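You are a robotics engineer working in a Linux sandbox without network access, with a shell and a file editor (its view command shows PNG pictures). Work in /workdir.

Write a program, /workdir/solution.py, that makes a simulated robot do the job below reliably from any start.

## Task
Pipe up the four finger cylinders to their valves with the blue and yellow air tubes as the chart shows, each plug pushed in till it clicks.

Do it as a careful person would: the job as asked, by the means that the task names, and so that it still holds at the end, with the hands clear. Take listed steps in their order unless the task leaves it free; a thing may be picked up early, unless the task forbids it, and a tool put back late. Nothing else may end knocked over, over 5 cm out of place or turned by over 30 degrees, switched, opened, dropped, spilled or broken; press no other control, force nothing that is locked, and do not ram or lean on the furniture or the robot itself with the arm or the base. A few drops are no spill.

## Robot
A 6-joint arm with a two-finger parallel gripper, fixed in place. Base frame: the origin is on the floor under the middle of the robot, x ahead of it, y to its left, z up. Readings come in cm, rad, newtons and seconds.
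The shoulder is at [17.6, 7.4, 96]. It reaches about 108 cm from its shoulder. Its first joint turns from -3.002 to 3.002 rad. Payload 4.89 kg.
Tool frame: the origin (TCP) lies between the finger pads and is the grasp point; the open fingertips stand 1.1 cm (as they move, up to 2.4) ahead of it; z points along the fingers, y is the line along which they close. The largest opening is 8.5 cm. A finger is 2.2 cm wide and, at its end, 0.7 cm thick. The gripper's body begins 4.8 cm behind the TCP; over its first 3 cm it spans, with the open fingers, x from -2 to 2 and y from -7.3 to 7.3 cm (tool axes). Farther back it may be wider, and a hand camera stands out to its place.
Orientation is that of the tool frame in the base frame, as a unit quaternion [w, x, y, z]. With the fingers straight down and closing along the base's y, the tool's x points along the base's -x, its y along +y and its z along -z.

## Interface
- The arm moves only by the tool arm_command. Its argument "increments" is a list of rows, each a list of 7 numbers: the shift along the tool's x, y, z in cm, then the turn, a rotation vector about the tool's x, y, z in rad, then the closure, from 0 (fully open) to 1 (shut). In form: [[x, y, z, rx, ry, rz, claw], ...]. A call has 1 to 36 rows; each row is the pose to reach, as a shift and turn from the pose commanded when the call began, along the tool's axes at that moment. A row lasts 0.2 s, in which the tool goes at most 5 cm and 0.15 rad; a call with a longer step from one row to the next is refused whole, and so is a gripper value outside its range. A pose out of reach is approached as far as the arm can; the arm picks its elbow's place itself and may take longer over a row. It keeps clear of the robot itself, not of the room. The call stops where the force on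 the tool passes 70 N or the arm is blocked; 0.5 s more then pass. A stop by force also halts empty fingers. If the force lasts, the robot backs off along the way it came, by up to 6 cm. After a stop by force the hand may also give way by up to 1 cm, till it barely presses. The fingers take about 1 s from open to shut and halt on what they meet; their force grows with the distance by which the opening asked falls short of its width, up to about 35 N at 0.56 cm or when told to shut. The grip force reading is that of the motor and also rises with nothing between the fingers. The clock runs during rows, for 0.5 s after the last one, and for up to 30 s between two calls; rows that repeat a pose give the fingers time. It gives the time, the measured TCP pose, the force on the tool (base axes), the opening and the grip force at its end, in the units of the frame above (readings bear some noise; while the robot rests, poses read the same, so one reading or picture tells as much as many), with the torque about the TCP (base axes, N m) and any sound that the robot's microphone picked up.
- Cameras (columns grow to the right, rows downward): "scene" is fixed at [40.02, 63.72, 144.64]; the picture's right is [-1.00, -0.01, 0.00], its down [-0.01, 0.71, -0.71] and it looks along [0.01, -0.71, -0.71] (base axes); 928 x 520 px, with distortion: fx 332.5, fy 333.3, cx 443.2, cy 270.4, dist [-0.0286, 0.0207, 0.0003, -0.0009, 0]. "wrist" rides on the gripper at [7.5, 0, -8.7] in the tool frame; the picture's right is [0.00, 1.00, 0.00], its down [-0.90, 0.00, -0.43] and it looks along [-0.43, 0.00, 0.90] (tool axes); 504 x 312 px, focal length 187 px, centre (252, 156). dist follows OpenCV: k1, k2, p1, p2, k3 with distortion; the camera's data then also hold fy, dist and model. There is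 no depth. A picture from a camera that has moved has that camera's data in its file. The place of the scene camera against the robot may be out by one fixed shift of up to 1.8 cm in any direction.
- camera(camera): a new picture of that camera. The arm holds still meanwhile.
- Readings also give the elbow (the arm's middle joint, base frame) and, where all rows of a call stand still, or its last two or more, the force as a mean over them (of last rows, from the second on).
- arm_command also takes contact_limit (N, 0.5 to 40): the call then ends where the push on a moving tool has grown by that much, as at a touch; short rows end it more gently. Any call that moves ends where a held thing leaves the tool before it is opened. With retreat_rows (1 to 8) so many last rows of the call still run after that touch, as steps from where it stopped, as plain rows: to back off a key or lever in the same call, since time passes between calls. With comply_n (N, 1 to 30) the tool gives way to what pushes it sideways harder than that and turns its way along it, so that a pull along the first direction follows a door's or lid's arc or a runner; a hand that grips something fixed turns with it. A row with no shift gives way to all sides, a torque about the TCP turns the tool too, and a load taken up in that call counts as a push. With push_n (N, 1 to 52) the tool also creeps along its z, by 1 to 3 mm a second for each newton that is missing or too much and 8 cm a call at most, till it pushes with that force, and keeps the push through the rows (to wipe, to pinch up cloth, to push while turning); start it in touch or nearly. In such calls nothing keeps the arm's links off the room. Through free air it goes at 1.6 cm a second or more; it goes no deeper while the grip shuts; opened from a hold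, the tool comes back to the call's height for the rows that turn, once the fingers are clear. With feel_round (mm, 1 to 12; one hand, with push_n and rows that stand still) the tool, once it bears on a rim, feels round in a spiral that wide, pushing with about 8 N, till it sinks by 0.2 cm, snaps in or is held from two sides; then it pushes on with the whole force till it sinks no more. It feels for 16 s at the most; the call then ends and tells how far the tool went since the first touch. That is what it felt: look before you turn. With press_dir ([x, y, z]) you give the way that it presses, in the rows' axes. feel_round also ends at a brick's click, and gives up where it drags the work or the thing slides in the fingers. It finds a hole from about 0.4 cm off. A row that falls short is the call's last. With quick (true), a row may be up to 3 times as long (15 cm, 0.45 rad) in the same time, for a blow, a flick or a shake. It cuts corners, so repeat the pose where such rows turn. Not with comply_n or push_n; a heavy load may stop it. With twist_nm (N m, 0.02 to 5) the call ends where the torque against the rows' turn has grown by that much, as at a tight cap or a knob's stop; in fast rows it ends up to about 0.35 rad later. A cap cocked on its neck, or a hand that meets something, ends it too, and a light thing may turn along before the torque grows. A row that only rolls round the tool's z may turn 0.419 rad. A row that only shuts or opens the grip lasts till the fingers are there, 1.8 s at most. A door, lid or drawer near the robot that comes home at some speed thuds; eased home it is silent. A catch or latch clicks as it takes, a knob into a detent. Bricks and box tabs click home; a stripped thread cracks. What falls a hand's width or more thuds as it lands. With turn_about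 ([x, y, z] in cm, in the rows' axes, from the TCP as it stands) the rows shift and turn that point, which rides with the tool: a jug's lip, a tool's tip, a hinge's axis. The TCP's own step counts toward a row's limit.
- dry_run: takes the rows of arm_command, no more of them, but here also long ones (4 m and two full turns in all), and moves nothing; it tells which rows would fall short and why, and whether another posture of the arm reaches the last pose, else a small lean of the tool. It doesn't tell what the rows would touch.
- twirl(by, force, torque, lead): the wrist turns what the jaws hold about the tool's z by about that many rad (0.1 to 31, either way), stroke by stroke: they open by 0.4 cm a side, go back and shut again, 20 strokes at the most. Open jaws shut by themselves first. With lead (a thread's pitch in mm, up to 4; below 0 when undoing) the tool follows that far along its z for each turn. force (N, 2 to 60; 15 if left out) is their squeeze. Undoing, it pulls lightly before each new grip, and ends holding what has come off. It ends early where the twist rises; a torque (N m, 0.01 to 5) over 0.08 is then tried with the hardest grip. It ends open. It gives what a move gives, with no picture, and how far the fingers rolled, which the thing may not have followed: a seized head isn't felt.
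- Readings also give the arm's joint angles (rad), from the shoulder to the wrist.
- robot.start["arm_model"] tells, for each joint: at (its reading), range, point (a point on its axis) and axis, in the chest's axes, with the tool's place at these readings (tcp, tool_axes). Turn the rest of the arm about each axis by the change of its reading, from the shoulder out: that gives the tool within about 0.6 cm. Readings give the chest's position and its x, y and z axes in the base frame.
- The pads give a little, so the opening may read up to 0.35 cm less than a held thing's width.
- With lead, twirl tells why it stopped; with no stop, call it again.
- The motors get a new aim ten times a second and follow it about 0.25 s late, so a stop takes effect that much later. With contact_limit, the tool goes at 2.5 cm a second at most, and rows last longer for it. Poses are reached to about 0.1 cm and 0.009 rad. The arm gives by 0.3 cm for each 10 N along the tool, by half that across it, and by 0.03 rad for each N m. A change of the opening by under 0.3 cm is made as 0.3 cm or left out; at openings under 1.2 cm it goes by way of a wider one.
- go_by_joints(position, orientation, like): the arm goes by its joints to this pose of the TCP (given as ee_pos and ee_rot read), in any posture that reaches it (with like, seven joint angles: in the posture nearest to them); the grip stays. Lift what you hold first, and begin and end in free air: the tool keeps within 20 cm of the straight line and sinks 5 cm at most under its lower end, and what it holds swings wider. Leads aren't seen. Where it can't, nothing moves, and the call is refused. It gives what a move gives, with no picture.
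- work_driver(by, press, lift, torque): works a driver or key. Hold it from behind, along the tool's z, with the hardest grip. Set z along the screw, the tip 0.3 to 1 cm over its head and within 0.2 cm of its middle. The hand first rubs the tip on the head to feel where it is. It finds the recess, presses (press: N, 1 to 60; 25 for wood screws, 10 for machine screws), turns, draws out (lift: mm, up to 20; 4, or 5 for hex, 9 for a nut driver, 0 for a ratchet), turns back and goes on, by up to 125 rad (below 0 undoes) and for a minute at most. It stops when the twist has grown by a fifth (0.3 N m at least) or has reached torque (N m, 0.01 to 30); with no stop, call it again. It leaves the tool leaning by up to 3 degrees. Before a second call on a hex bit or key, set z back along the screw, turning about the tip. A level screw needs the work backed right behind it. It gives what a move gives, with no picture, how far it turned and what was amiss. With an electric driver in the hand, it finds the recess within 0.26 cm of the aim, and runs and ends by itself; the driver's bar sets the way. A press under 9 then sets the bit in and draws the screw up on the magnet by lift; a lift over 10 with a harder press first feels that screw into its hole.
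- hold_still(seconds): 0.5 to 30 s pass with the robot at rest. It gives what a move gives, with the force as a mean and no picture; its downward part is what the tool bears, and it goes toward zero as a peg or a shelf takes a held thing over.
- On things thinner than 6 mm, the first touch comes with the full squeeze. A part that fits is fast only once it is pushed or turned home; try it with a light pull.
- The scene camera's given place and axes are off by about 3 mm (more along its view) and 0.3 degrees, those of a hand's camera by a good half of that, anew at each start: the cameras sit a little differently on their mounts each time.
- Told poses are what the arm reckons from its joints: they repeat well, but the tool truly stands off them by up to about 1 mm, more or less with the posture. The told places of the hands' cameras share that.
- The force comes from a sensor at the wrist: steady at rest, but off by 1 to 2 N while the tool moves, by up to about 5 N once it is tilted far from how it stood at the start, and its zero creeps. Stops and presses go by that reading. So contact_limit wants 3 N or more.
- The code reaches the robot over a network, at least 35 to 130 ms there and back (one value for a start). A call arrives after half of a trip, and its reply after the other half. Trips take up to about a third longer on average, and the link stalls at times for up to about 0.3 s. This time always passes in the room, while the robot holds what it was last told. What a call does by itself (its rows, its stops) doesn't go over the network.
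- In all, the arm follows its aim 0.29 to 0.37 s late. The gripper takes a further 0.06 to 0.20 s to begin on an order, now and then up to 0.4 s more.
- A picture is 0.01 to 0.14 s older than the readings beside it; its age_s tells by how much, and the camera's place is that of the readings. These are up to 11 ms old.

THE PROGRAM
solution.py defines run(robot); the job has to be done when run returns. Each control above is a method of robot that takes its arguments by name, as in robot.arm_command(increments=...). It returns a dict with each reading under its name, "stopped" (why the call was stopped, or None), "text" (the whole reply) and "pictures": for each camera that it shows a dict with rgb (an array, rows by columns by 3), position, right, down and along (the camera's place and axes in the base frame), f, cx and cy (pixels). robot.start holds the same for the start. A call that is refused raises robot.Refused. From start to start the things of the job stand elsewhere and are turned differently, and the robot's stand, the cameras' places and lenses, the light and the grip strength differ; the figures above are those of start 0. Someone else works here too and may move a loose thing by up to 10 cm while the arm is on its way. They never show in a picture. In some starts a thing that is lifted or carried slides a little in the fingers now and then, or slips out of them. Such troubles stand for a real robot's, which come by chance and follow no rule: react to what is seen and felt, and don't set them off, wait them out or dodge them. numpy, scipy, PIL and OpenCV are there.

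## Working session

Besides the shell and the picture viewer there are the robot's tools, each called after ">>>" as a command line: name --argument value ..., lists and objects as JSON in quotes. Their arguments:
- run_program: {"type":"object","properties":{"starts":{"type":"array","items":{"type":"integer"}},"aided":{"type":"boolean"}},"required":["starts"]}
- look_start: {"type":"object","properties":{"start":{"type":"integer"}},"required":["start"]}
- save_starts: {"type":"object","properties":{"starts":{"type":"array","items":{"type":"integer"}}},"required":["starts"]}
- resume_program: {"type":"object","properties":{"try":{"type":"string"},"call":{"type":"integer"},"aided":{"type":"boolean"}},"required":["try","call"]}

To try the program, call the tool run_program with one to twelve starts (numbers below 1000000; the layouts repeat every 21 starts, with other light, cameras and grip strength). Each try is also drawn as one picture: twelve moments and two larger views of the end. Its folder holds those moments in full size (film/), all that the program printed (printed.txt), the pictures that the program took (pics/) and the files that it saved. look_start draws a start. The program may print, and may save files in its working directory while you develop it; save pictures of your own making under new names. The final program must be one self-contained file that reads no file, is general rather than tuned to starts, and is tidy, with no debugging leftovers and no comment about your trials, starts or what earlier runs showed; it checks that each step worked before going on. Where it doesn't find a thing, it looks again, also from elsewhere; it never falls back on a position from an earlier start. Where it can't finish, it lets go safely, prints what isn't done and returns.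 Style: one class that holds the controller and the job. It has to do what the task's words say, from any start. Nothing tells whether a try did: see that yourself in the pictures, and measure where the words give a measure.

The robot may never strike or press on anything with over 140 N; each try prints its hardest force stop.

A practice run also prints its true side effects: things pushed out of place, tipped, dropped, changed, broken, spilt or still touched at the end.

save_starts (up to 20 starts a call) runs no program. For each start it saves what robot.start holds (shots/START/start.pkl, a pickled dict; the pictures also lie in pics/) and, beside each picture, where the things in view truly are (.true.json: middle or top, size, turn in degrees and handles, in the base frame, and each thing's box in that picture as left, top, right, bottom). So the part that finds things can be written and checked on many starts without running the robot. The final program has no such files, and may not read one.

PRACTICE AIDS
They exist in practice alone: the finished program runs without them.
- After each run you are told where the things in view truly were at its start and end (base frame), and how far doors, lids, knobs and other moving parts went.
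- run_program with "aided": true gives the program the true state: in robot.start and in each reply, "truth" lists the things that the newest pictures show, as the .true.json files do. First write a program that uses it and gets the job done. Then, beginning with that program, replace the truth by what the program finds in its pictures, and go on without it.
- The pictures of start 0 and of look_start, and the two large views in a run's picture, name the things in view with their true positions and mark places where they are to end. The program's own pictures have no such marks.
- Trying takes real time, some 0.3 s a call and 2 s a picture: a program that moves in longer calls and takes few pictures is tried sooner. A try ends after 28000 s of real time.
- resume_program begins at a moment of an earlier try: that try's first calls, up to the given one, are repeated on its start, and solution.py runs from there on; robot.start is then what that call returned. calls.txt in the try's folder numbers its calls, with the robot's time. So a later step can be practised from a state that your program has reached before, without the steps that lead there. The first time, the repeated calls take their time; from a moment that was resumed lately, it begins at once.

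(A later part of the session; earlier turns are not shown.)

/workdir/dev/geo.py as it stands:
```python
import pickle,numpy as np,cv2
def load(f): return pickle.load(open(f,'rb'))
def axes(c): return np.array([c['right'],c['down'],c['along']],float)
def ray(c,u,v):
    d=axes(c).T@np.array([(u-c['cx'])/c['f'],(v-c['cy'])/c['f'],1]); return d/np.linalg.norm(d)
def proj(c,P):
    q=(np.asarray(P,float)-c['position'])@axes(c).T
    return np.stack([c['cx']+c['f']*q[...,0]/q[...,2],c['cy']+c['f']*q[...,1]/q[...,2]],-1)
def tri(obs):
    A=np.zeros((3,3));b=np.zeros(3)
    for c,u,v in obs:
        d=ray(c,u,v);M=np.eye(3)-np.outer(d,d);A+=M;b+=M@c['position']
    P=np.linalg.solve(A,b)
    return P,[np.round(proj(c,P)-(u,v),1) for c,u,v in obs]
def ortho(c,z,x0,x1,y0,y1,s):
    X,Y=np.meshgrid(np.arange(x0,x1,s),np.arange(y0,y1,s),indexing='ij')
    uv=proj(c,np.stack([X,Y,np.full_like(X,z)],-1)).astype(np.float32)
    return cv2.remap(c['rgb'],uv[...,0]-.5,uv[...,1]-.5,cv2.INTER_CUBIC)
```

```bash
cd /workdir; cat src/e_job*; cat dev/wrap.py; cat dev/build.py
```

```text
    # ------------------------------------------------------------------ looking round

    def find_work(self):
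        """Find the plate and the chart, and give the chart's connections."""
        for place in ((62.0, -8.0, 114.0), (54.0, 8.0, 116.0), (58.0, -24.0, 112.0), (70.0, -4.0, 112.0)):
            self.glide(np.array(place), frame(-UP, -heading(0.0)))
            if self.find_plate(self.picture()) > 0.6:
                break
        else:
            raise Setback("the plate was not found")
        self.chart_corner, self.chart_axes = self.chart_frame(*self.from_plate([22.0, 0.0, 0.0])[:2], 0.0)
        for aside in (0.0, 12.0, -12.0, 5.0):
            view = self.look_at(self.from_plate([26.0, aside, 4.0]), (-28.0, 0.0, 28.0))
            if view is not None and self.find_chart(view) > 0.55:
                connections, margin = self.read_chart(view)
                if margin > 0.08:
                    break
        else:
            raise Setback("the chart could not be read")
        views = []
        for offset, yaw in (((-8, 13, 22), -1.4), ((-14, 0, 21), 0.0), ((-8, -13, 22), 1.2), ((-2, 0, 24), 0.0),
                            ((-12, 8, 18), -0.5), ((-12, -8, 18), 0.5), ((-18, 0, 16), 0.0)):
            views.append(self.look_at(self.from_plate([-5.0, 0.0, 7.0]), offset, yaw))
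            views = [view for view in views if view is not None]
            if len(views) > 3:
                count, error = self.calibrate(views)
                if count >= 20 and error < 0.5:
                    return connections
        raise Setback("the ports were not found")

    def explore(self, views, points, count):
        """Add pictures to the views, each from where it shows most that they leave open about these points."""
        def sight(view, visible):
            offsets = points - view.position
            return unit(offsets), visible * np.minimum(1000.0 / (offsets ** 2).sum(axis=1), 1.0)

        self.opening = FULL_OPENING
        poses, sights = [], []
        for _ in range(1200):
            target = points[self.random.integers(len(points), size=5)].mean(axis=0)
            direction = unit(self.random.uniform(-0.8, 0.8, 3) * (1, 1, 0) - UP)
            camera = target - self.random.uniform(26.0, 44.0) * direction
            position, axes = aimed(camera, direction, self.random.uniform(-1.8, 1.8), 0.15)
            if (position[2] > TABLE + 19.0 and axes[2, 2] < -0.6 and not self.among_arches(position, axes, FULL_OPENING)
                    and self.clearance(position, axes, FULL_OPENING) > 3.0):
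                view = SimpleNamespace(position=camera, axes=CAMERA_AXES @ axes.T,
                                       focal=self.open_view.focal, centre=self.open_view.centre)
                poses.append((position, axes))
                sights.append(sight(view, sample(self.open_view.free, project(view, points)[0])))
        if not poses:
            raise Setback("there is no place to look from")
        directions, gains = map(np.array, zip(*sights))
        known, wanted = 0, len(views) + count
        for _ in range(2 * count):
            for view in views[known:]:
                direction, shown = sight(view, self.sees(view, points, 1.6)[1])
                gains *= 1.0 - shown * (0.35 + 0.6 * np.exp(15.0 * ((directions * direction).sum(axis=-1) - 1.0)))
            known = len(views)
            efforts = np.array([gap_between(pose, (self.position, self.axes), 20.0) for pose in poses])
            best = np.argmax(gains.sum(axis=1) / (120.0 + efforts))
            gains[best] = 0.0
            try:
                self.travel(*poses[best])
            except Setback:
                continue
            views.append(self.situate(self.picture()))
            if len(views) == wanted:
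                return
        if len(views) < 2:
            raise Setback("the hand can't get to where it would look from")

    def zone(self, side):
        """Points that stand for one side of the table and the room over the plate."""
        table = product(np.arange(-21, 22, 6), (19, 23, 27, 32, 38, 45), (0.7,))
        over = product(np.arange(-15, 20, 6), (-10, -3, 3, 8, 13), (5.0, 13.0))
        return self.from_plate(np.array([*table, *over]) * (1, side, 1))

    def follow_tube(self, views, plug):
        """Trace a plug's tube, and note it as far as the views bear it out."""
        plug.steps, plug.mate, plug.margin = self.trace(views, plug), None, 0.0
        path = self.retrace(plug.steps, plug.steps[-1].costs.argmin())
        lost = np.nonzero(ndimage.uniform_filter1d(path[:, 3], 7) < 0.25)[0]
        plug.tube = path[:max(lost[0], 2) if len(lost) else None, :3]

    def take_stock(self, views):
        """Find the loose plugs, follow each tube, and pair the plugs that share one."""
        plugs = [self.seated_plug(port) for port in self.filled] + self.find_plugs(views)
        for plug in plugs:
            self.follow_tube(views, plug)
        self.pair(plugs)
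        unsure = [plug for plug in plugs if plug.margin < 10.0 and plug.fit > 0.7]
        for plug in [plug for plug in unsure if len(plug.tube) == len(plug.steps)]:
            axis = unit(plug.tube[-1] - plug.tube[-4])
            barrel = plug.tube[-1] + 1.1 * axis
            rivals = [other for other in plugs if other.port is None and other.margin < 10.0 and other is not plug
                      and other.colour == plug.colour and np.linalg.norm(other.middle - barrel) < 2.5]
            others = [other for other in plugs if not any(other is rival for rival in rivals)]
            found = self.plug_at(views, plug.colour, barrel, [axis], others)
            if found:
                self.follow_tube(views, found)
                plugs = others + [found]
                self.pair(plugs)
        self.plugs = [plug for plug in plugs if plug.mate or (plug.fit > 0.7 and (plug.port or plug.seen > 2))]
        for plug in self.plugs:
            if plug.mate:
                plug.tube = plug.half
            if plug.port is None:
                self.rest_on_table(plug, 0.17)
        self.find_strays(views)

    def find_strays(self, views):
        """Note where tubes lie on the table that none of the known plugs accounts for."""
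        across = np.arange(18.2, 52.0, 0.3)
        grid = np.meshgrid(np.arange(TABLE_FRONT, 24.0, 0.3), [*across, *-across], 0.3)
        table = self.from_plate(np.stack(grid, -1).reshape(-1, 3))
        self.strays = {}
        known = self.clutter()[:, :3]
        for colour in ("blue", "yellow"):
            points = table[self.tube_evidence(views, colour, table) > 0.8]
            points = points[cdist(points, known).min(axis=1, initial=np.inf) > 1.3]
            self.strays[colour] = points[np.unique(np.round(points / TUBE_STEP), axis=0, return_index=True)[1]]

    def stretches(self, views, colour):
        """The plainest straight pieces of the stray tubes of a colour."""
        fan = np.array([np.outer(np.linspace(-2.4, 2.4, 7), heading(a)) for a in np.arange(18) * np.pi / 18])
        stretches = []
        for point in self.strays[colour]:
            scores = self.tube_evidence(views, colour, (point + fan).reshape(-1, 3)).reshape(len(fan), -1).mean(axis=1)
            stretches.append((scores.max() - scores.mean(), point + fan[scores.argmax()]))
        return [tube for score, tube in sorted(stretches, key=lambda stretch: -stretch[0])[:8] if score > 0.6]

    def seated_plug(self, port):
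        """The plug that is home in a port."""
        return SimpleNamespace(colour=port[1], port=port, axis=-UP, fit=1.0,
                               middle=self.from_plate(PORTS[port]) + (TIP - SEAT_DEPTH) * UP)

    def pair(self, plugs):
        """Pair the plugs in the way that explains most, and tell each by how much its mate beats any other choice."""
        links = {(i, j): self.join(plugs[i].steps, plugs[j].steps) for i, j in combinations(range(len(plugs)), 2)
                 if self.may_pair(plugs[i], plugs[j])}

        @lru_cache(maxsize=None)
        def cheapest(rest, banned=None):
            if not rest:
                return 0.0, ()
            cost, pairs = cheapest(rest[1:], banned)
            options = [(cost + 40.0 * ramp(plugs[rest[0]].fit, 0.52, 0.78) - 10.0, pairs)]
            for pair in ((rest[0], other) for other in rest[1:]):
                if pair in links and pair != banned and links[pair][0] < 60.0:
                    cost, pairs = cheapest(tuple(k for k in rest if k not in pair), banned)
                    options.append((cost + links[pair][0], (pair, *pairs)))
            return min(options)

        for plug in plugs:
            plug.mate, plug.margin = None, 0.0
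        for colour in ("blue", "yellow"):
            members = tuple(k for k, plug in enumerate(plugs) if plug.colour == colour)
            total, pairs = cheapest(members)
            for i, j in pairs:
                path = links[i, j][1]
                plugs[i].mate, plugs[j].mate = plugs[j], plugs[i]
                plugs[i].half, plugs[j].half = path[:len(path) // 2 + 1], path[:len(path) // 2:-1]
                plugs[i].margin = plugs[j].margin = cheapest(members, (i, j))[0] - total

    def may_pair(self, one, two):
        """Whether two plugs can be on one tube, by their colour, their distance and the ports that they are in."""
        partners = [self.partner[plug.port] for plug in (one, two) if plug.port]
        if len(partners) == 2:
            return partners[0] == two.port
        return (one.colour == two.colour and not any(port in self.filled for port in partners)
                and np.linalg.norm(one.middle - two.middle) < TUBE_LENGTH + 2.0)

    def inspect(self, plug):
        """Look at a plug closely from both its sides and refine its pose; give the views."""
        self.opening = PICK_OPENING
        aside = unit(np.cross(plug.axis, UP) + (0.0, 0.01, 0.0))
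        above = unit(UP - 0.7 * plug.axis * plug.axis[2])
        sides = sorted((-1.0, 1.0), key=lambda side: -side * aside @ self.position)
        views = [self.look_at(plug.middle, 19.0 * unit(above + 0.6 * side * aside)) for side in sides]
        views = [self.situate(view) for view in views if view is not None]
        if len(views) < 2:
            raise Setback("the plug can't be seen closely")
        self.refit(plug, views)
        return views

    def refit(self, plug, views):
        """Refine a plug's pose, and make sure that the newest view still shows it."""
        others = [other for other in self.plugs if other is not plug and other.port is None]
        fitted = self.fit_plug(views, plug.colour, plug.middle, plug.axis, others, (0.5, 0.5))
        if fitted is None or fitted.seen < 2 or fitted.fit < 0.62 or fitted.last_fit < 0.5:
            raise Setback("the plug is no longer where it was seen")
        if self.tail_cost(views, fitted) > 8.0:
            raise Setback("no tube shows at the plug's back")
        plug.middle, plug.axis = fitted.middle, fitted.axis
        self.rest_on_table(plug, 0.08)

    def check_ports(self):
        """Look at the filled ports, and strike off those where no barrel shows."""
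        self.checked, views, doubtful = len(self.sounds), [], self.filled
        for _ in range(3):
            if doubtful:
                barrels = self.from_plate([PORTS[port] + 1.7 * UP for port in doubtful])
                self.explore(views, barrels, 3)
                shown = {colour: dict(zip(doubtful, self.barrel_support(views, colour, barrels, 1.6)))
                         for colour in ("blue", "yellow")}
                doubtful = [port for port in doubtful if shown[port[1]][port] < 0.6]
        empty = [port for port in doubtful if shown["blue"][port] + shown["yellow"][port] <= 0.45]
        self.filled = [port for port in self.filled if port not in empty]

    # ------------------------------------------------------------------ handling plugs

    def pick(self, grip, views):
        """Take a plug by its barrel and lift it."""
        plug, axes = grip.plug, grip.axes
        self.travel(grip.position - 5.0 * axes[:, 2], axes)
        planned_axis = plug.axis
        self.refit(plug, views + [self.situate(self.picture())])
        axes = turn(np.cross(planned_axis, plug.axis)) @ axes
        position = plug.middle - axes @ grip.held.middle
        self.settle(position - 3.0 * axes[:, 2], axes)
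        if self.glide(position, axes, 0.5, 6.0):
            self.glide(position, axes, 0.25, 9.0)
        if np.linalg.norm(position - self.position) > 0.45:
            raise Setback("the fingers met something beside the plug")
        self.set_grip(0.0)
        if abs(self.width - PLUG_WIDTH) > 0.2:
            raise Setback("the fingers did not close on the plug's barrel")
        middle, axis = np.array([plug.middle - self.position, plug.axis]) @ self.axes * (1, 0, 1)
        self.take(plug, SimpleNamespace(middle=middle, axis=unit(axis), width=PLUG_WIDTH, lead=0.0))
        self.glide(self.position + 1.5 * unit(UP - self.axes[:, 2]), step=0.5, limit=10.0)
        self.check_hold()

    def pinch(self, grip, plug):
        """Take a tube between the fingertips, feeling for the table where it lies on it, and lift it."""
        self.opening = RELEASE_OPENING
        self.travel(grip.position + 2.0 * UP - 4.0 * grip.axes[:, 2], grip.axes)
        self.glide(grip.position + 1.0 * UP, grip.axes, 1.0, 6.0)
        rest = self.force
        self.glide(grip.position - 0.9 * grip.lying * UP, grip.axes, 0.15, 3.0)
        if np.linalg.norm(grip.position - self.position) > 0.9:
            raise Setback("the fingers met something beside the tube")
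        self.relieve(rest, 1.0)
        self.set_grip(0.0)
        if not 0.1 < self.width < 1.0:
            raise Setback("the fingers did not close on the tube")
        self.take(plug, grip.held)
        self.glide(self.position + 1.5 * UP, step=0.5, limit=10.0)

    def take(self, plug, held):
        """Note what the hand holds; its tube no longer counts as being in the way."""
        self.held = held
        self.plugs = [other for other in self.plugs if plug is None or (other is not plug and other.mate is not plug)]

    def check_hold(self):
        """Make sure that the fingers still stand a barrel's width apart."""
        if abs(self.width - PLUG_WIDTH) > 0.2:
            raise Setback("the plug has left the fingers")

    def let_go(self):
        """Open the fingers and take the hand clear of the work."""
        self.set_grip(RELEASE_OPENING)
        self.held = None
        self.back_off(9.0)
        self.rise()

    def tip(self):
        """The held plug's tip in the tool frame."""
        return self.held.middle + TIP * self.held.axis

    def depth_in(self, port):
        """How far the held plug's tip is below a port's mouth."""
        return (self.from_plate(PORTS[port]) - self.position - self.axes @ self.tip())[2]

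    def heard(self, sound, since):
        return any(sound in text for text in self.sounds[since:])

    def relieve(self, rest, keep=0.0):
< truncated lines 278-423 >
... TIP + TUBE_LENGTH - TUBE_STEP * len(seated.tube)
            self.pinch(self.best(self.pinches(seated.tube[:13:-1], unseen)), seated)
        else:
            pinches = [grip for tube in self.stretches(views, ports[0][1]) for grip in self.pinches(tube)]
            self.pinch(self.best(pinches), None)
            anchor = self.hoist(side, self.from_plate([0.0, 40.0 * side, 0.0]))
        self.lay_down(side, anchor)

    @staticmethod
    def best(grips):
        if not grips:
            raise Setback("neither its plug nor its tube can be gripped")
        return min(grips, key=lambda grip: grip.cost)

    # ------------------------------------------------------------------ the job

    @staticmethod
    def order(connections):
        """The tubes as pairs of ports, in an order that keeps the hand's way free.

        The valve's end goes in first: a loose tube that hangs from a cylinder can slip under its finger.
        """
        return [((valve, colour), (connections[valve], colour)) for valve in "1243" for colour in ("yellow", "blue")]

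    def search(self, ports, side):
        """Look for loose plugs that may go into the next empty one of a tube's ports; give them and the views."""
        views, points, colour = [], self.zone(side), ports[0][1]
        begun = [port for port in self.filled if port[1] == colour and self.partner[port] not in self.filled]
        for count, margin in ((6, 12.0), (3, 10.0), (3, 8.0), (5, 0.0)):
            self.explore(views, points, count)
            self.take_stock(views)
            loose = [plug for plug in self.plugs if plug.port is None and plug.colour == colour]
            if any(port in begun for port in ports):
                plugs = [plug for plug in loose if plug.mate and plug.mate.port in ports and plug.margin > margin]
                if not plugs and margin == 0.0:
                    plugs = [plug for plug in loose if not plug.mate
                             and np.linalg.norm(plug.middle - self.from_plate(PORTS[ports[0]])) < TUBE_LENGTH]
            else:
                lenient = margin < 10.0
                plugs = [plug for plug in loose if (plug.mate.port is None if plug.mate else lenient and not begun)
                         and plug.fit > 0.65 and (lenient or side * self.to_plate(plug.middle)[1] > 0.0)]
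            if plugs:
                break
            doubts = [plug.tube for plug in self.plugs if plug.colour == colour and plug.margin < 12.0
                      and (plug.port is None or plug.port in ports)]
            doubts = np.vstack([self.strays[colour], *doubts])
            points = np.vstack([self.zone(side), self.zone(-side)])
            if len(doubts) and margin > 8.0:
                points = self.random.choice(doubts, 100) + self.random.uniform(-4.0, 4.0, (100, 3)) * (1, 1, 0)
        return plugs, views

    def advance(self, ports):
        """Take one step towards having a tube in these two ports."""
        port = next(port for port in ports if port not in self.filled)
        side, mouth = np.sign(sum(PORTS[port][1] for port in ports)) or 1.0, self.from_plate(PORTS[port])
        anchor = next((self.from_plate(PORTS[other]) + 4.0 * UP for other in ports if other in self.filled), None)
        plugs, views = self.search(ports, side)
        sure = [plug for plug in plugs if anchor is None or plug.margin > 8.0 - 2.0 * self.setbacks]
        grips = [grip for grip in (self.plan_plug(plug, port) for plug in sure) if grip and self.setbacks % 3 < 2]
        grip = min(grips, key=lambda grip: grip.cost + 0.15 * np.linalg.norm(grip.plug.middle - mouth), default=None)
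        try:
            if grip:
                plugs = [grip.plug]
                views = self.inspect(grip.plug)
                grip = self.plan_plug(grip.plug, port)
            if grip:
                self.pick(grip, views)
                if anchor is None:
                    anchor = self.hoist(side, mouth)
                self.plug_in(port, anchor)
            elif plugs:
                self.fetch(plugs, side, anchor)
            else:
                self.draw_out(views, ports, side, anchor)
        finally:
            self.free_hand(side, anchor)

    def free_hand(self, side, anchor):
        """Leave the hand empty and clear of the work."""
        try:
            if self.held and self.width > 0.1:
                self.lay_down(side, anchor)
        finally:
            if self.opening != RELEASE_OPENING:
                self.let_go()

    def pipe(self, tubes):
        """Work at the tubes till all are in, finishing those begun first and putting off one that keeps failing."""
        tries = dict.fromkeys(tubes, 0)
        while todo := [ports for ports in self.undone(tubes) if tries[ports] < 18]:
            ports = min(todo, key=lambda ports: (tries[ports] // 9, set(ports).isdisjoint(self.filled)))
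            tries[ports] += 1
            count = len(self.filled)
            try:
                self.advance(ports)
            except Setback as setback:
                self.report(ports, setback)
            self.setbacks = 0 if len(self.filled) > count else self.setbacks + 1
            if self.heard("pop", self.checked) or not self.undone(tubes):
                self.check_ports()

    def undone(self, tubes):
        """The tubes that are not yet in both their ports."""
        return [ports for ports in tubes if not set(ports) <= set(self.filled)]

    @staticmethod
    def report(ports, setback):
        print(f"{ports[0][1]} tube {ports[0][0]} to {ports[1][0]}: {setback}")

    def run(self):
        """Do the job, and print what is left undone."""
        tubes = []
        try:
            tubes = self.order(self.find_work())
            self.partner = {port: other for ports in tubes for port, other in permutations(ports)}
            self.pipe(tubes)
        except Setback as setback:
            print(f"{'The ports are unchecked' if tubes else 'No tube is in'}: {setback}")
        for ports in self.undone(tubes):
            self.report(ports, "not done")


def run(robot):
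    Piper(robot).run()


import os, time, pickle, traceback, copy
np.set_printoptions(precision=2, suppress=True, linewidth=200)


SNAPSHOTS = True


class Counting:
    def __init__(s, robot):
        s.clock = 0
        s.r, s.n, s.start, s.Refused, s.last, s.truth = robot, 0, robot.start, robot.Refused, robot.start, []
    def __getattr__(s, name):
        def call(**kw):
            s.n += 1
            s.last = getattr(s.r, name)(**kw)
            if name == 'camera':
                s.truth = s.last.get('truth') or []
                p = s.last['pictures'][kw['camera']]
                cv2.imwrite(f'v_{s.n:04d}.png', p['rgb'][:, :, ::-1])
                pickle.dump({k: v for k, v in p.items() if k != 'rgb'}, open(f'v_{s.n:04d}.pkl', 'wb'))
            s.clock = s.last.get('clock', s.clock)
            return s.last
        return call


class Dev(Piper):
    def __init__(s, robot):
        s.f = open('log.txt', 'w'); s.t0 = time.time(); s.k = 0; s.side = 0; s.pushes = []
        s.number = int(os.getcwd().split('start')[-1].split('_')[0]) if 'start' in os.getcwd() else 0
        super().__init__(Counting(robot))
    def log(s, *a):
        print(f"{s.robot.n} {s.robot.clock:.0f}s", *a, file=s.f, flush=True)
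    def err(s, colour, middle, axis):
        T = [t for t in s.robot.truth if t['name'] == colour + ' tube plug']
        if not T: return ''
        t = min(T, key=lambda t: np.linalg.norm(middle - t['centre']))
        if np.linalg.norm(middle - t['centre']) > 2: return ''
        tilt = np.degrees(np.arccos(abs(axis[2])))
        return f"err{middle - t['centre']} tilt {tilt:.0f}/{t.get('tilt', 0)}"
    def pl(s, p):
        return f"{p.colour[0]}{np.round(s.to_plate(p.middle), 1)}y{np.degrees(np.arctan2(p.axis[1], p.axis[0])):.0f}p{np.degrees(np.arcsin(p.axis[2])):.0f}"
    def picture(s):
        v = super().picture(); v.n = s.robot.n; v.opening = s.width; v.truth = s.robot.truth; v.tool = (s.position, s.axes)
        return v
    def dump(s, kind, views, **more):
        state = {k: copy.deepcopy(getattr(s, k, None)) for k in ('plate_origin', 'plate_axes', 'mount_error', 'filled', 'chart_corner', 'chart_axes', 'position', 'axes', 'opening', 'held', 'width', 'strays', 'setbacks')}
        state['plugs'] = [dict(vars(p), steps=None, mate=next((i for i, q in enumerate(s.plugs) if q is getattr(p, 'mate', None)), None)) for p in s.plugs]
        pickle.dump(dict(state=state, views=[(v.n, v.opening, v.truth, v.tool) for v in views], **more), open(f'd_{s.robot.n:04d}_{kind}.pkl', 'wb'))
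    def command(s, rows, **o):
        st = super().command(rows, **o)
        h = s.robot.last.get('heard')
        if h or (st and not o.get('feel_round') and o.get('contact_limit') != 5.0): s.log('  !', h, str(st)[:60], 'F', s.force, np.round(s.to_plate(s.position), 1) if hasattr(s, 'plate_axes') else '')
        if o.get('push_n') and s.held is not None: s.pushes.append(f"{'f' if o.get('feel_round') else int(np.degrees(rows[-1][4]))}:{s.depth_in(s.port):.2f}")
        return st
    def calibrate(s, views):
        r = super().calibrate(views); s.log('calib', r[0], round(r[1], 2), s.plate_origin, s.mount_error * [1, 1, 1, 57, 57, 57]); s.dump('calib', views); return r
    def read_chart(s, v):
        r = super().read_chart(v); s.log('chart', ''.join(r[0].values()), round(r[1], 2), s.to_plate(s.chart_corner)); return r
    def take_stock(s, views):
        t = time.process_time(); super().take_stock(views)
        nm = lambda p: '-' if p is None else p.port[0] + p.colour[0] if p.port else str(next((i for i, q in enumerate(s.plugs) if q is p), '?'))
        s.log('stock', len(views), f'{time.process_time() - t:.0f}s', ' '.join(nm(p) + (':' + s.pl(p) + f'f{p.fit:.2f}' if not p.port else '') + '>' + nm(p.mate) + f'm{p.margin:.0f}' for p in s.plugs if not (p.port and p.mate and p.mate.port)))
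        s.dump('stock', views, side=s.side)
    def search(s, ports, side):
        s.side = side; s.log('SEARCH', ports, 'filled', len(s.filled)); return super().search(ports, side)
    def refit(s, plug, views):
        before = dict(colour=plug.colour, middle=plug.middle.copy(), axis=plug.axis.copy())
        s.dump('refit', views, plug=before)
        f = s.fit_plug(views, plug.colour, plug.middle, plug.axis, [o for o in s.plugs if o is not plug and o.port is None], (0.5, 0.5))
        if f: s.log('refit', s.pl(f), f'{f.fit:.2f} {f.last_fit:.2f} n{f.seen} t{s.tail_cost(views, f):.1f}', s.err(f.colour, f.middle, f.axis))
        super().refit(plug, views)
    def pinch(s, grip, plug):
        s.log('pinch', np.round(s.to_plate(grip.position), 1), f'cost {grip.cost:.2f} lying {grip.lying} lead {grip.held.lead:.0f} z', grip.axes[:, 2])
        try: super().pinch(grip, plug)
        finally: s.log('pinched', s.width, np.round(s.to_plate(s.position), 2))
    def fetch(s, plugs, side, anchor):
        s.log('fetch', *[s.pl(p) for p in plugs]); super().fetch(plugs, side, anchor)
    def draw_out(s, views, ports, side, anchor):
        s.log('draw_out', {k: len(v) for k, v in s.strays.items()}); super().draw_out(views, ports, side, anchor)
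    def hoist(s, side, goal):
        s.log('hoist'); r = super().hoist(side, goal); s.log('hoisted', np.round(s.to_plate(r), 1), s.width); return r
    def pull_out(s, *a):
        s.log('pull_out'); super().pull_out(*a)
    def rise(s):
        s.log('rise'); super().rise()
    def check_ports(s):
        before = list(s.filled); real = s.explore; seen = []
        def explore(views, *a):
            real(views, *a); seen[:] = views
        s.explore = explore
        try: super().check_ports()
        finally: del s.explore
        s.log('check_ports', len(before), len(s.filled), [p for p in before if p not in s.filled], len(seen)); s.dump('ports', seen, before=before)
    def pick(s, grip, views):
        s.log('pick', s.pl(grip.plug), f'slant {np.degrees(np.arccos(grip.held.axis[2])):.0f} cost {grip.cost:.2f} z', grip.axes[:, 2], 'held', grip.held.middle)
        s.colour = grip.plug.colour; super().pick(grip, views)
    def check_hold(s):
        h = s.held
        if SNAPSHOTS:
            s.picture(); s.log('hold', s.width, s.err(s.colour, s.position + s.axes @ h.middle, s.axes @ h.axis))
        super().check_hold()
    def sweep(s, port, yaw):
        r = super().sweep(port, yaw); c = s.crossing(port); s.swept = bool(c)
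        if c: s.log('SWEEP', port, c.spot, c.course, f'yaw {np.degrees(yaw):.0f}', *[(p + a @ s.tip() - s.from_plate(PORTS[port])) for p, a in r[1:3]])
        return r
    def shot(s, text):
        v = s.picture(); px, dep = project(v, s.from_plate(PORTS[s.port]) + 0.8 * UP); sc = 250 / (7 * v.focal / dep)
        im = cv2.warpAffine(np.ascontiguousarray(v.rgb[:, :, ::-1]).astype(np.uint8), np.array([[-sc, 0, 125 + px[0] * sc], [0, -sc, 125 + px[1] * sc]]), (250, 250), flags=cv2.INTER_CUBIC)
        cv2.putText(im, f'{s.number} {s.robot.n} {s.port[0]}{s.port[1][0]} {text}', (3, 14), 0, .5, (0, 0, 255), 1); cv2.imwrite(f's_{s.robot.n:04d}_{text}.png', im)
    def enter(s, port, yaw):
        s.port, s.pushes = port, []
        r = super().enter(port, yaw); s.log('enter', port, f'yaw {np.degrees(yaw):.0f}', r is not None, f'{s.depth_in(port):.2f}', *s.pushes, (s.position + s.axes @ s.tip() - s.from_plate(PORTS[port]))[:2]); s.pushes = []
        if s.swept or r is None: s.shot('swept' if s.swept else 'miss')
        return r
    def push_home(s, port, rest):
        r = super().push_home(port, rest); s.log('push', r, *s.pushes)
        if len(s.pushes) > 2: s.shot('slow' if r else 'fail')
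        return r
    def lay_down(s, side, anchor):
        s.log('lay_down'); super().lay_down(side, anchor)
    def let_go(s):
        if s.held is not None and s.position[2] < TABLE + 7.5: s.log('laid', s.pl(SimpleNamespace(colour='x', middle=s.position + s.axes @ s.held.middle, axis=s.axes @ s.held.axis)))
        super().let_go()
    def report(s, ports, setback):
        s.log('SETBACK', ports, setback); s.k += 1
        if s.k >= MAX_SETBACKS: raise KeyboardInterrupt
    def advance(s, *a):
        if len(s.filled) >= MAX_FILLED: raise KeyboardInterrupt
        return super().advance(*a)


def run(robot):
    d = Dev(robot)
    try: d.run()
    except KeyboardInterrupt: pass
    except Exception: d.log(traceback.format_exc()); print('CRASH')
    d.log('END filled', len(d.filled), 'setbacks', d.k, f'real {time.time() - d.t0:.0f}s cpu {time.process_time():.0f}s')
    print('filled', len(d.filled), 'setbacks', d.k)
import sys
s=''.join(open(f'/workdir/src/{n}.py').read() for n in ('a_head','b_move','c_see','d_plan','e_job'))
open('/workdir/tmp/clean.py','w').write(s)
if len(sys.argv)>1:
    s=s[:s.index('\n\ndef run(robot):')]+open('/workdir/dev/wrap.py').read()+f'\nMAX_FILLED, MAX_SETBACKS = {sys.argv[1]}, {sys.argv[2]}\n'
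compile(s,'solution.py','exec')
open('/workdir/solution.py','w').write(s)
```

```bash
cd /workdir; sed -n 270,430p src/e_job.py; cat tmp/edit.py; cat tmp/jump.py; cat tmp/sw.py
```

```text
    def depth_in(self, port):
        """How far the held plug's tip is below a port's mouth."""
        return (self.from_plate(PORTS[port]) - self.position - self.axes @ self.tip())[2]

    def heard(self, sound, since):
        return any(sound in text for text in self.sounds[since:])

    def relieve(self, rest, keep=0.0):
        """Shift the hand till it presses no more sideways, and downward with only this force."""
        load = self.force - rest - keep * UP
        self.command([[*np.clip(load * (0.025, 0.025, 0.035), -0.8, 0.8) @ self.axes, 0.0, 0.0, 0.0]] * 2)

    def enter(self, port, yaw):
        """Lower the held plug's stem into a port's mouth; give the force and torque at rest, or None."""
        middle = self.from_plate(PORTS[port]) + (TIP + 0.35) * UP
        position, axes = self.pose_for(self.held, middle, -UP, heading(yaw))
        if self.glide(position, axes, 0.5, 8.0):
            return None
        self.settle(position, axes)
        rest = self.force, self.torque
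        self.glide(self.position - 1.3 * UP, step=0.15, limit=5.0)
        if self.depth_in(port) < 0.4:
            push = 7.0 + max(rest[0][2], 0.0) / 2
            self.command([np.zeros(6)] * 3, push_n=push, feel_round=3.0, press_dir=-UP @ self.axes)
        return rest if 0.25 < self.depth_in(port) < SEAT_DEPTH else None

    def push_home(self, port, rest):
        """Push the stem in, rocking the plug about it till it is in line and snaps; tell whether it did."""
        since, angle, wrong = len(self.sounds), 0.0, set()
        self.relieve(rest[0], max((self.force - rest[0])[2], 0.0))
        for goal in np.radians((0, 0, 3.5, -3.5, 0, 7, 3.5, -3.5, -7)):
            if np.sign(goal) in wrong and abs(goal) > 0.07:
                continue
            count = int(abs(goal - angle) / 0.02) + 1
            rows = [(0, 0, 0, 0, (goal - angle) * min(k / count, 1.0), 0) for k in range(1, count + 5)]
            pivot = self.tip() + 0.35 * UP @ self.axes
            self.command(rows, push_n=19.0 + rest[0][2], press_dir=-UP @ self.axes, turn_about=pivot)
            angle = goal
            if self.heard("snap", since):
                return True
            moment = (self.torque - rest[1] - np.cross(self.axes @ pivot, self.force - rest[0])) @ self.axes[:, 1]
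            if moment * np.sign(goal) < -22.0:
                wrong.add(np.sign(goal))
            if self.depth_in(port) > SEAT_DEPTH + 0.5:
                break
        return False

    def plug_in(self, port, anchor):
        """Carry the held plug to a port and push it in till it snaps."""
        stands = self.stands(self.held, port, anchor)
        if not stands:
            raise Setback("the hand can't stand the plug in its port")
        yaw = stands[0].yaw
        above = self.pose_for(self.held, self.from_plate(PORTS[port]) + (TIP + 2.0) * UP, -UP, heading(yaw))
        way_in = self.sweep(port, yaw) or [above]
        self.travel(*way_in[0], anchor)
        for _ in range(2):
            self.check_hold()
            for pose in way_in[1:]:
                if self.glide(*pose, 0.5, 6.0):
                    self.glide(self.position + 1.5 * UP, step=0.5)
                    break
            rest = self.enter(port, yaw)
            if rest is not None and self.push_home(port, rest):
                self.filled.append(port)
                self.relieve(rest[0])
                self.let_go()
                return
            self.glide(self.position + 2.5 * UP, step=0.5)
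            self.glide(*way_in[0], 1.0, 10.0)
        raise Setback("the plug did not snap in")

    def hoist(self, side, goal):
        """Lift the held tube clear of the others, and set its loose end on a free spot near a goal; give the spot."""
        point = (self.position + self.axes @ self.held.middle) * (1, 1, 0) + (TABLE + HOIST_HEIGHT) * UP
        tops = (self.holding_at(point - inward * level(point - ARM_BASE)) for inward in (0.0, 5.0, 10.0, 18.0))
        top = next(filter(None, tops), None)
        if top is None:
            raise Setback("the tube can't be lifted clear")
        self.travel(*top)
        spots = self.from_plate(list(product(np.arange(-12.0, 11.0, 2.0), side * np.arange(27.0, 38.0, 2.0), (0.7,))))
        clutter = self.clutter()[:, :3]
        room = np.minimum(cdist(spots, clutter), cdist(spots + 3.0 * level(spots - goal), clutter))
        costs = 0.05 * np.linalg.norm(spots - ARM_BASE, axis=1) - room.min(axis=1, initial=7.0)
        costs += 0.4 * np.maximum(np.linalg.norm(spots - goal, axis=1) - 22.0, 0.0)
        for spot in spots[np.argsort(costs)]:
            over = spot + 3.0 * (self.axes @ self.held.axis) * (1, 1, 0)
            high = self.holding_at(over + HOIST_HEIGHT * UP)
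            if high:
                self.travel(*high)
                self.travel(*self.holding_at(over + 27.0 * UP + 6.0 * level(goal - spot)) or high)
                return spot
        raise Setback("there is no room to set the tube down")

    def lay_down(self, side, anchor):
        """Lay what the hand holds on a free spot beside the plate, with its plug pointing away from the anchor."""
        if anchor is not None and self.held.lead > 9.0:
            self.pull_out(side, anchor)
            return
        clutter, spots = self.clutter()[:, :3], []
        usual = self.grip_on(np.radians(45), 0.58)
        start, lead = self.axes @ self.held.axis, self.held.lead
        source = self.position if anchor is None else anchor
        for x, y, yaw in product(range(-14, 11, 3), range(22, 35, 3), np.radians(np.arange(0, 360, 20))):
            middle, axis = self.from_plate((x, side * y, self.held.width / 2 + 0.2)), heading(yaw)
            plug, span = middle + min(lead, 7.0) * axis, np.linalg.norm(middle - source)
            x, y, _ = self.to_plate(plug)
            cost = 0.6 * (4.0 - cdist([plug, middle, middle - 3.0 * axis], clutter).min(initial=4.0))
            cost += 0.04 * abs(x + 6.0) + 0.3 * max(-15.0 - x, 0.0) + 0.3 * max(28.0 - abs(y), 0.0)
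            cost += 1.2 * angle_between(axis, level(middle - source)) + 0.3 * angle_between(axis, start)
            cost += 0.2 * max(14.0 - span, 0.0)
            if anchor is not None:
                cost += max(span + lead - (TUBE_LENGTH - 5.0), 0.0)
            spots.append((cost + 0.5 * self.whim(), middle, axis, plug))
        for _, middle, axis, plug in sorted(spots, key=lambda spot: spot[0]):
            position, axes = self.pose_for(self.held, middle, axis, -UP)
            lift = max(0.25 - self.clearance(position, axes, RELEASE_OPENING), 0.0)
            handy = self.clearance(*self.pose_for(usual, plug + 3.0 * UP, axis, -UP), PICK_OPENING) > 2.5
            if lift < 1.0 and handy and self.plan_way(position + (lift + 2.0) * UP, axes, anchor):
                self.travel(position + (lift + 2.0) * UP, axes, anchor)
                self.glide(position + lift * UP, axes, 0.4, 5.0)
                self.let_go()
                return
        raise Setback("there is no room to lay the plug down")

    def pull_out(self, side, anchor):
        """Draw a tube that is held far from its loose plug away from the plate, as far as it reaches, and let it go."""
        outward = unit(self.from_plate([self.random.uniform(-12.0, 4.0), 40.0 * side, 8.0]) - anchor)
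        pose = self.holding_at(anchor + (TUBE_LENGTH - self.held.lead - 1.0) * outward)
        if pose is None:
            raise Setback("the tube can't be drawn away from the plate")
        self.travel(*pose, anchor)
        self.let_go()

    def fetch(self, plugs, side, anchor):
        """Take one of these plugs, or its tube, in any way that it can be taken, and lay it down better."""
        def grips():
            return self.grips(plug, np.radians((35, 50, 65, 80, 100, 115, 130, 145)), (1.0, -1.0))

        plug = min(plugs, key=lambda plug: np.linalg.norm(plug.middle - ARM_BASE) + 4.0 * self.whim())
        pinches = self.pinches(np.vstack([plug.tube, plug.mate.tube[:4:-1]]) if plug.mate else plug.tube)
        grip = self.best(pinches if pinches and self.setbacks % 3 == 2 else pinches + grips())
        if grip.held.width == TUBE_WIDTH:
            self.pinch(grip, plug)
        else:
            views = self.inspect(plug)
            self.pick(self.best(grips()), views)
        self.lay_down(side, self.hoist(side, self.from_plate([0.0, 40.0 * side, 0.0])) if anchor is None else anchor)

    def draw_out(self, views, ports, side, anchor):
        """Pinch a tube whose plugs are out of sight, and lay it out where they will show."""
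        seated = next((plug for plug in self.plugs if plug.port in ports), None)
        if seated:
            unseen = TIP + TUBE_LENGTH - TUBE_STEP * len(seated.tube)
            self.pinch(self.best(self.pinches(seated.tube[:13:-1], unseen)), seated)
        else:
            pinches = [grip for tube in self.stretches(views, ports[0][1]) for grip in self.pinches(tube)]
            self.pinch(self.best(pinches), None)
            anchor = self.hoist(side, self.from_plate([0.0, 40.0 * side, 0.0]))
        self.lay_down(side, anchor)

import re
def sub(f,a,b):
    s=open(f'/workdir/src/{f}.py').read(); assert s.count(a)==1,(f,a[:60],s.count(a)); open(f'/workdir/src/{f}.py','w').write(s.replace(a,b))
def method(f,name,text):
    """replace a whole method"""
    s=open(f'/workdir/src/{f}.py').read()
    m=re.search(r'(    @staticmethod\n)?    def '+name+r'\(.*?(?=\n\n    def |\n\n    @static|\n\n    # ---|\n\n\ndef run|\n*\Z)',s,re.S); assert m,name
    open(f'/workdir/src/{f}.py','w').write(s[:m.start()]+text.strip('\n')+s[m.end():])
import sys; sys.path.insert(0,'/workdir/dev')
from off import *
import re
rows=[]
for d in sorted(glob.glob('/workdir/runs/01[349]_start*')):
    fs=sorted(glob.glob(d+'/d_*_ports.pkl')) or sorted(glob.glob(d+'/d_*_stock.pkl'))
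    P,_,D=load(fs[-1],False); T=[t for v in D['views'] for t in v[2] if 'plug' in t['name']]
    L=open(d+'/log.txt').read().split('\n'); last={}
    for l in L:
        m=re.search(r"enter \('(.)', '(\w+)'\) yaw (\d+) (\w+) (\S+)",l)
        if m: port=(m.group(1),m.group(2)); e=float(m.group(5))
        if 'push True' in l: last[port]=[e]+[float(x.split(':')[1]) for x in l.split()[4:]]
    for port,ds in last.items():
        c=P.from_plate(PORTS[port]); z=[t['centre'][2] for t in T if np.hypot(*(np.array(t['centre'])-c)[:2])<0.6]
        rows.append((round(ds[-1]-ds[-2],2),round(ds[-1]-max(ds[:-1]),2),None if not z else round(z[-1]-(82.2 if port[0].isdigit() else 81.8),1),d[-12:],port[0]+port[1][0],ds))
print(len(rows),sum(r[2] is not None for r in rows))
for r in sorted(rows,key=lambda r:r[0]):
    if r[0]<0.26 or (r[2] or 0)>0.15: print(*r)
import sys; sys.path.insert(0,'/workdir/dev')
from off import *
for r in sorted(pickle.load(open('/workdir/tmp/near.pkl','rb'))):
    if r[0]<1.15 and r[1]<2.8:
        d='/workdir/runs/'+r[2].split('/')[-1]; f=[f for f in sorted(glob.glob(d+'/d_*_stock.pkl')) if int(f.split('/d_')[1][:4])<=r[3]][-1]
        P,_,D=load(f,False); port=(r[4][0],'blue' if r[4][1]=='b' else 'yellow')
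        P.plugs=[p for p in P.plugs if p.port and p.port!=P.partner[port]]
        P.held=P.grip_on(np.radians(40),0.58); c=P.crossing(port)
        if c is None: print(r[2:5],None); continue
        st=P.stands(P.held,port,P.from_plate(PORTS[P.partner[port]])); w=P.sweep(port,st[0].yaw)
        print(r[2:5],c.spot,c.course,round(np.degrees(st[0].yaw)),*[(p+a@P.tip()-P.from_plate(PORTS[port]))[:2] for p,a in w[1:3]])
```

```bash
cd /workdir; ls -t tmp/*.py | head -20; cat tmp/geo.py; cat dev/off.py; grep -h SWEEP runs/01[6-9]_*/log.txt | head -60
```

```text
tmp/jump.py
tmp/clean.py
tmp/sw.py
tmp/e_sweep.py
tmp/body1.py
tmp/geo.py
tmp/near.py
tmp/sol_015.py
tmp/smoke_old.py
tmp/e_t2.py
tmp/e_tidy.py
tmp/lint.py
tmp/smoke.py
tmp/e3.py
tmp/ori.py
tmp/e2.py
tmp/c.py
tmp/e1.py
tmp/face.py
tmp/edit.py
import sys; sys.path.insert(0,'/workdir/dev')
from off import *
def panel(P,port,title):
    S=11; W=44*S; im=np.full((W+24*S,W,3),255,np.uint8)
    top=lambda p:(int((22-p[1])*S),int((22-p[0])*S)); side=lambda p:(int((22-p[0])*S),int(W+(23-p[2])*S))
    for lo,hi,m,h,t,_ in BLOCKS:
        cv2.rectangle(im,top((lo,m-h)),top((hi,m+h)),(190,190,190),1); cv2.rectangle(im,side((lo,0,0)),side((hi,0,t)),(190,190,190),1)
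    for p in P.plugs:
        q=P.to_plate(p.tube); col=(200,80,0) if p.colour=='blue' else (0,170,230)
        for a,b in zip(q,q[1:]):
            cv2.line(im,top(a),top(b),col,max(1,int(a[2]/4)),cv2.LINE_AA)
            if q[0][1]*PORTS[port][1]>0: cv2.line(im,side(a),side(b),col,1,cv2.LINE_AA)
        cv2.circle(im,top(P.to_plate(p.middle)),7,col,-1)
    cv2.circle(im,top(PORTS[port]),9,(0,0,255),1); cv2.circle(im,side(PORTS[port]),5,(0,0,255),1); cv2.putText(im,title,(3,14),0,.5,(0,0,0),1)
    return im
if __name__=='__main__':
    ims=[]
    for a in sys.argv[1:]:
        d,n,p=a.split(':'); f=[f for f in sorted(glob.glob(f'/workdir/runs/{d}/d_*_stock.pkl')) if int(f.split('/d_')[1][:4])<=int(n)][-1]
        P,_,D=load(f,False); ims.append(panel(P,(p[0],'blue' if p[1]=='b' else 'yellow'),a))
    grid(ims,3)
import sys,pickle,time,json,glob,os
exec(''.join(open(f'/workdir/src/{n}.py').read() for n in ('a_head','b_move','c_see','d_plan','e_job')))
np.set_printoptions(precision=2,suppress=True,linewidth=200)
START=pickle.load(open('/workdir/shots/0/start.pkl','rb'))
def picture(d,n):
    c=pickle.load(open(f'{d}/v_{n:04d}.pkl','rb')); c['rgb']=cv2.imread(f'{d}/v_{n:04d}.png')[:,:,::-1]; return c
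def load(f,views=True):
    D=pickle.load(open(f,'rb')); P=Piper(SimpleNamespace(start=START))
    for k,v in D['state'].items(): setattr(P,k,v)
    P.plugs=[SimpleNamespace(**p) for p in P.plugs]
    for p in P.plugs: p.mate=None if p.mate is None else P.plugs[p.mate]
    P.partner={}
    for c in ('blue','yellow'):
        for a,b in ('1B','2A','3D','4C'): P.partner[a,c]=(b,c); P.partner[b,c]=(a,c)
    V=[]
    for n,o,t,tool in D['views'] if views else ():
        v=P.make_view(picture(os.path.dirname(f),n),o); v.truth=t; v.tool=tool; v.n=n; V.append(v)
    return P,V,D
def overlay(P,v,sc=1.0,img=None):
    im=cv2.resize(np.ascontiguousarray((v.rgb if img is None else img)[:,:,::-1]).astype(np.uint8),None,fx=sc,fy=sc,interpolation=cv2.INTER_CUBIC)
    px=lambda c:((project(v,np.array(c))[0].clip(-2000,2000)+.5)*sc*16).astype(np.int32)
    for i,p in enumerate(P.plugs):
        col=(0,0,255) if p.colour=='blue' else (255,0,255)
        if len(getattr(p,'tube',[]))>1:
            for q in px(p.tube): cv2.circle(im,tuple(q),12,col,-1,cv2.LINE_AA,4)
        if not p.port:
            a,b=px([p.middle-2*p.axis,p.middle+2*p.axis]); cv2.line(im,tuple(a),tuple(b),(0,0,0),1,cv2.LINE_AA,4); cv2.putText(im,str(i),tuple(b//16),0,.4,(255,255,255),1)
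    cv2.putText(im,str(v.n),(3,14),0,.5,(0,0,255),1)
    return im
def grid(ims,cols,out='/workdir/tmp/a.png'):
    ims=list(ims)
    while len(ims)%cols: ims.append(ims[0]*0)
    cv2.imwrite(out,np.vstack([np.hstack(ims[i:i+cols]) for i in range(0,len(ims),cols)]))
def pl(P,p): return f"{p.colour[0]}{np.round(P.to_plate(p.middle),1)}y{np.degrees(np.arctan2(p.axis[1],p.axis[0])):.0f}p{np.degrees(np.arcsin(p.axis[2])):.0f}"
if __name__=='__main__':
    ims=[]
    for f in sys.argv[1:]:
        P,V,D=load(f); ims+=[overlay(P,v) for v in V]
    grid(ims,3)
def crops(P,V,point,half=5.0,size=260,marks=True):
    ims=[]
    for v in V:
        px,d=project(v,np.array(point,float)); sc=size/(2*half*v.focal/d)
        big=overlay(P,v,sc) if marks else cv2.resize(np.ascontiguousarray(v.rgb[:,:,::-1]).astype(np.uint8),None,fx=sc,fy=sc,interpolation=cv2.INTER_CUBIC)
        ims.append(cv2.warpAffine(big,np.array([[1,0,size/2-px[0]*sc],[0,1,size/2-px[1]*sc]]),(size,size)))
    return ims
816 2268s SWEEP ('D', 'blue') [-0.37  0.52  1.65] [0.64 0.38 0.67] yaw 60 [ 2.31 -0.95 -1.  ] [ 0.45  2.18 -1.  ]
308 795s SWEEP ('A', 'blue') [-0.63  0.69  2.61] [ 0.79 -0.39  0.48] yaw 300 [ 2.52  1.69 -1.  ] [ 1.05 -1.26 -1.  ]
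514 1358s SWEEP ('3', 'yellow') [-0.03 -0.86  1.23] [0.94 0.08 0.33] yaw 0 [ 1.33  2.12 -1.  ] [ 1.65 -1.72 -1.  ]
634 1660s SWEEP ('D', 'blue') [0.06 0.09 0.26] [-0.37 -0.93  0.02] yaw 60 [ 1.61 -2.25 -1.  ] [-1.46 -1.04 -1.  ]
753 1946s SWEEP ('D', 'blue') [0.2  0.13 0.32] [0.21 0.97 0.12] yaw 60 [-1.76  1.92 -1.  ] [ 1.46  1.22 -1.  ]
857 2301s SWEEP ('C', 'blue') [-0.61  0.79  1.  ] [0.89 0.29 0.34] yaw 225 [ 0.43  3.55 -1.  ] [ 1.45  0.41 -1.  ]
536 1423s SWEEP ('3', 'yellow') [ 0.   -0.95  1.57] [0.93 0.27 0.24] yaw 0 [ 0.89  2.34 -1.  ] [ 1.97 -1.42 -1.  ]
628 1676s SWEEP ('3', 'blue') [-1.01  0.24  2.55] [-0.    0.99  0.11] yaw 330 [ 2.01 -1.49 -1.  ] [-2.01 -1.51 -1.  ]
364 932s SWEEP ('A', 'blue') [ 0.04 -0.15  0.63] [0.58 0.78 0.22] yaw 240 [-0.86  2.5  -1.  ] [ 1.79  0.54 -1.  ]
315 791s SWEEP ('A', 'blue') [0.1  0.03 1.07] [ 0.62 -0.32  0.72] yaw 300 [ 2.42  1.42 -1.  ] [ 0.91 -1.51 -1.  ]
521 1373s SWEEP ('3', 'yellow') [-0.21  0.2   0.92] [0.86 0.22 0.47] yaw 0 [ 1.96 -1.62 -1.  ] [ 1.14  1.58 -1.  ]
605 1627s SWEEP ('3', 'blue') [0.74 0.48 0.69] [ 0.87 -0.37  0.32] yaw 345 [ 0.59 -2.43 -1.  ] [ 2.06  1.   -1.  ]
509 1415s SWEEP ('3', 'yellow') [ 0.15 -0.77  1.28] [0.93 0.12 0.35] yaw 0 [ 1.22  2.18 -1.  ] [ 1.72 -1.57 -1.  ]
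313 771s SWEEP ('A', 'blue') [0.04 0.25 2.16] [ 0.61 -0.43  0.66] yaw 300 [ 2.68  1.19 -1.  ] [ 0.77 -1.5  -1.  ]
305 794s SWEEP ('A', 'blue') [0.17 0.75 2.66] [ 0.61 -0.48  0.63] yaw 300 [-0.07 -2.5  -1.  ] [ 2.23  0.39 -1.  ]
370 952s SWEEP ('A', 'blue') [-0.83  0.26  2.48] [ 0.74 -0.27  0.62] yaw 300 [ 2.18  1.62 -1.  ] [ 1.06 -1.49 -1.  ]
575 1501s SWEEP ('3', 'yellow') [ 0.28 -1.06  2.09] [0.92 0.16 0.35] yaw 0 [ 1.14  2.22 -1.  ] [ 1.83 -1.81 -1.  ]
306 790s SWEEP ('A', 'blue') [-0.32 -0.19  2.69] [ 0.76 -0.31  0.57] yaw 300 [ 2.15  1.28 -1.  ] [ 0.89 -1.77 -1.  ]
517 1386s SWEEP ('3', 'yellow') [ 0.22 -0.81  1.37] [0.86 0.22 0.45] yaw 0 [ 0.95  2.31 -1.  ] [ 1.91 -1.4  -1.  ]
646 1734s SWEEP ('D', 'blue') [ 0.28 -0.31  0.77] [0.6  0.51 0.61] yaw 60 [-0.15  2.5  -1.  ] [ 2.06 -0.11 -1.  ]
```

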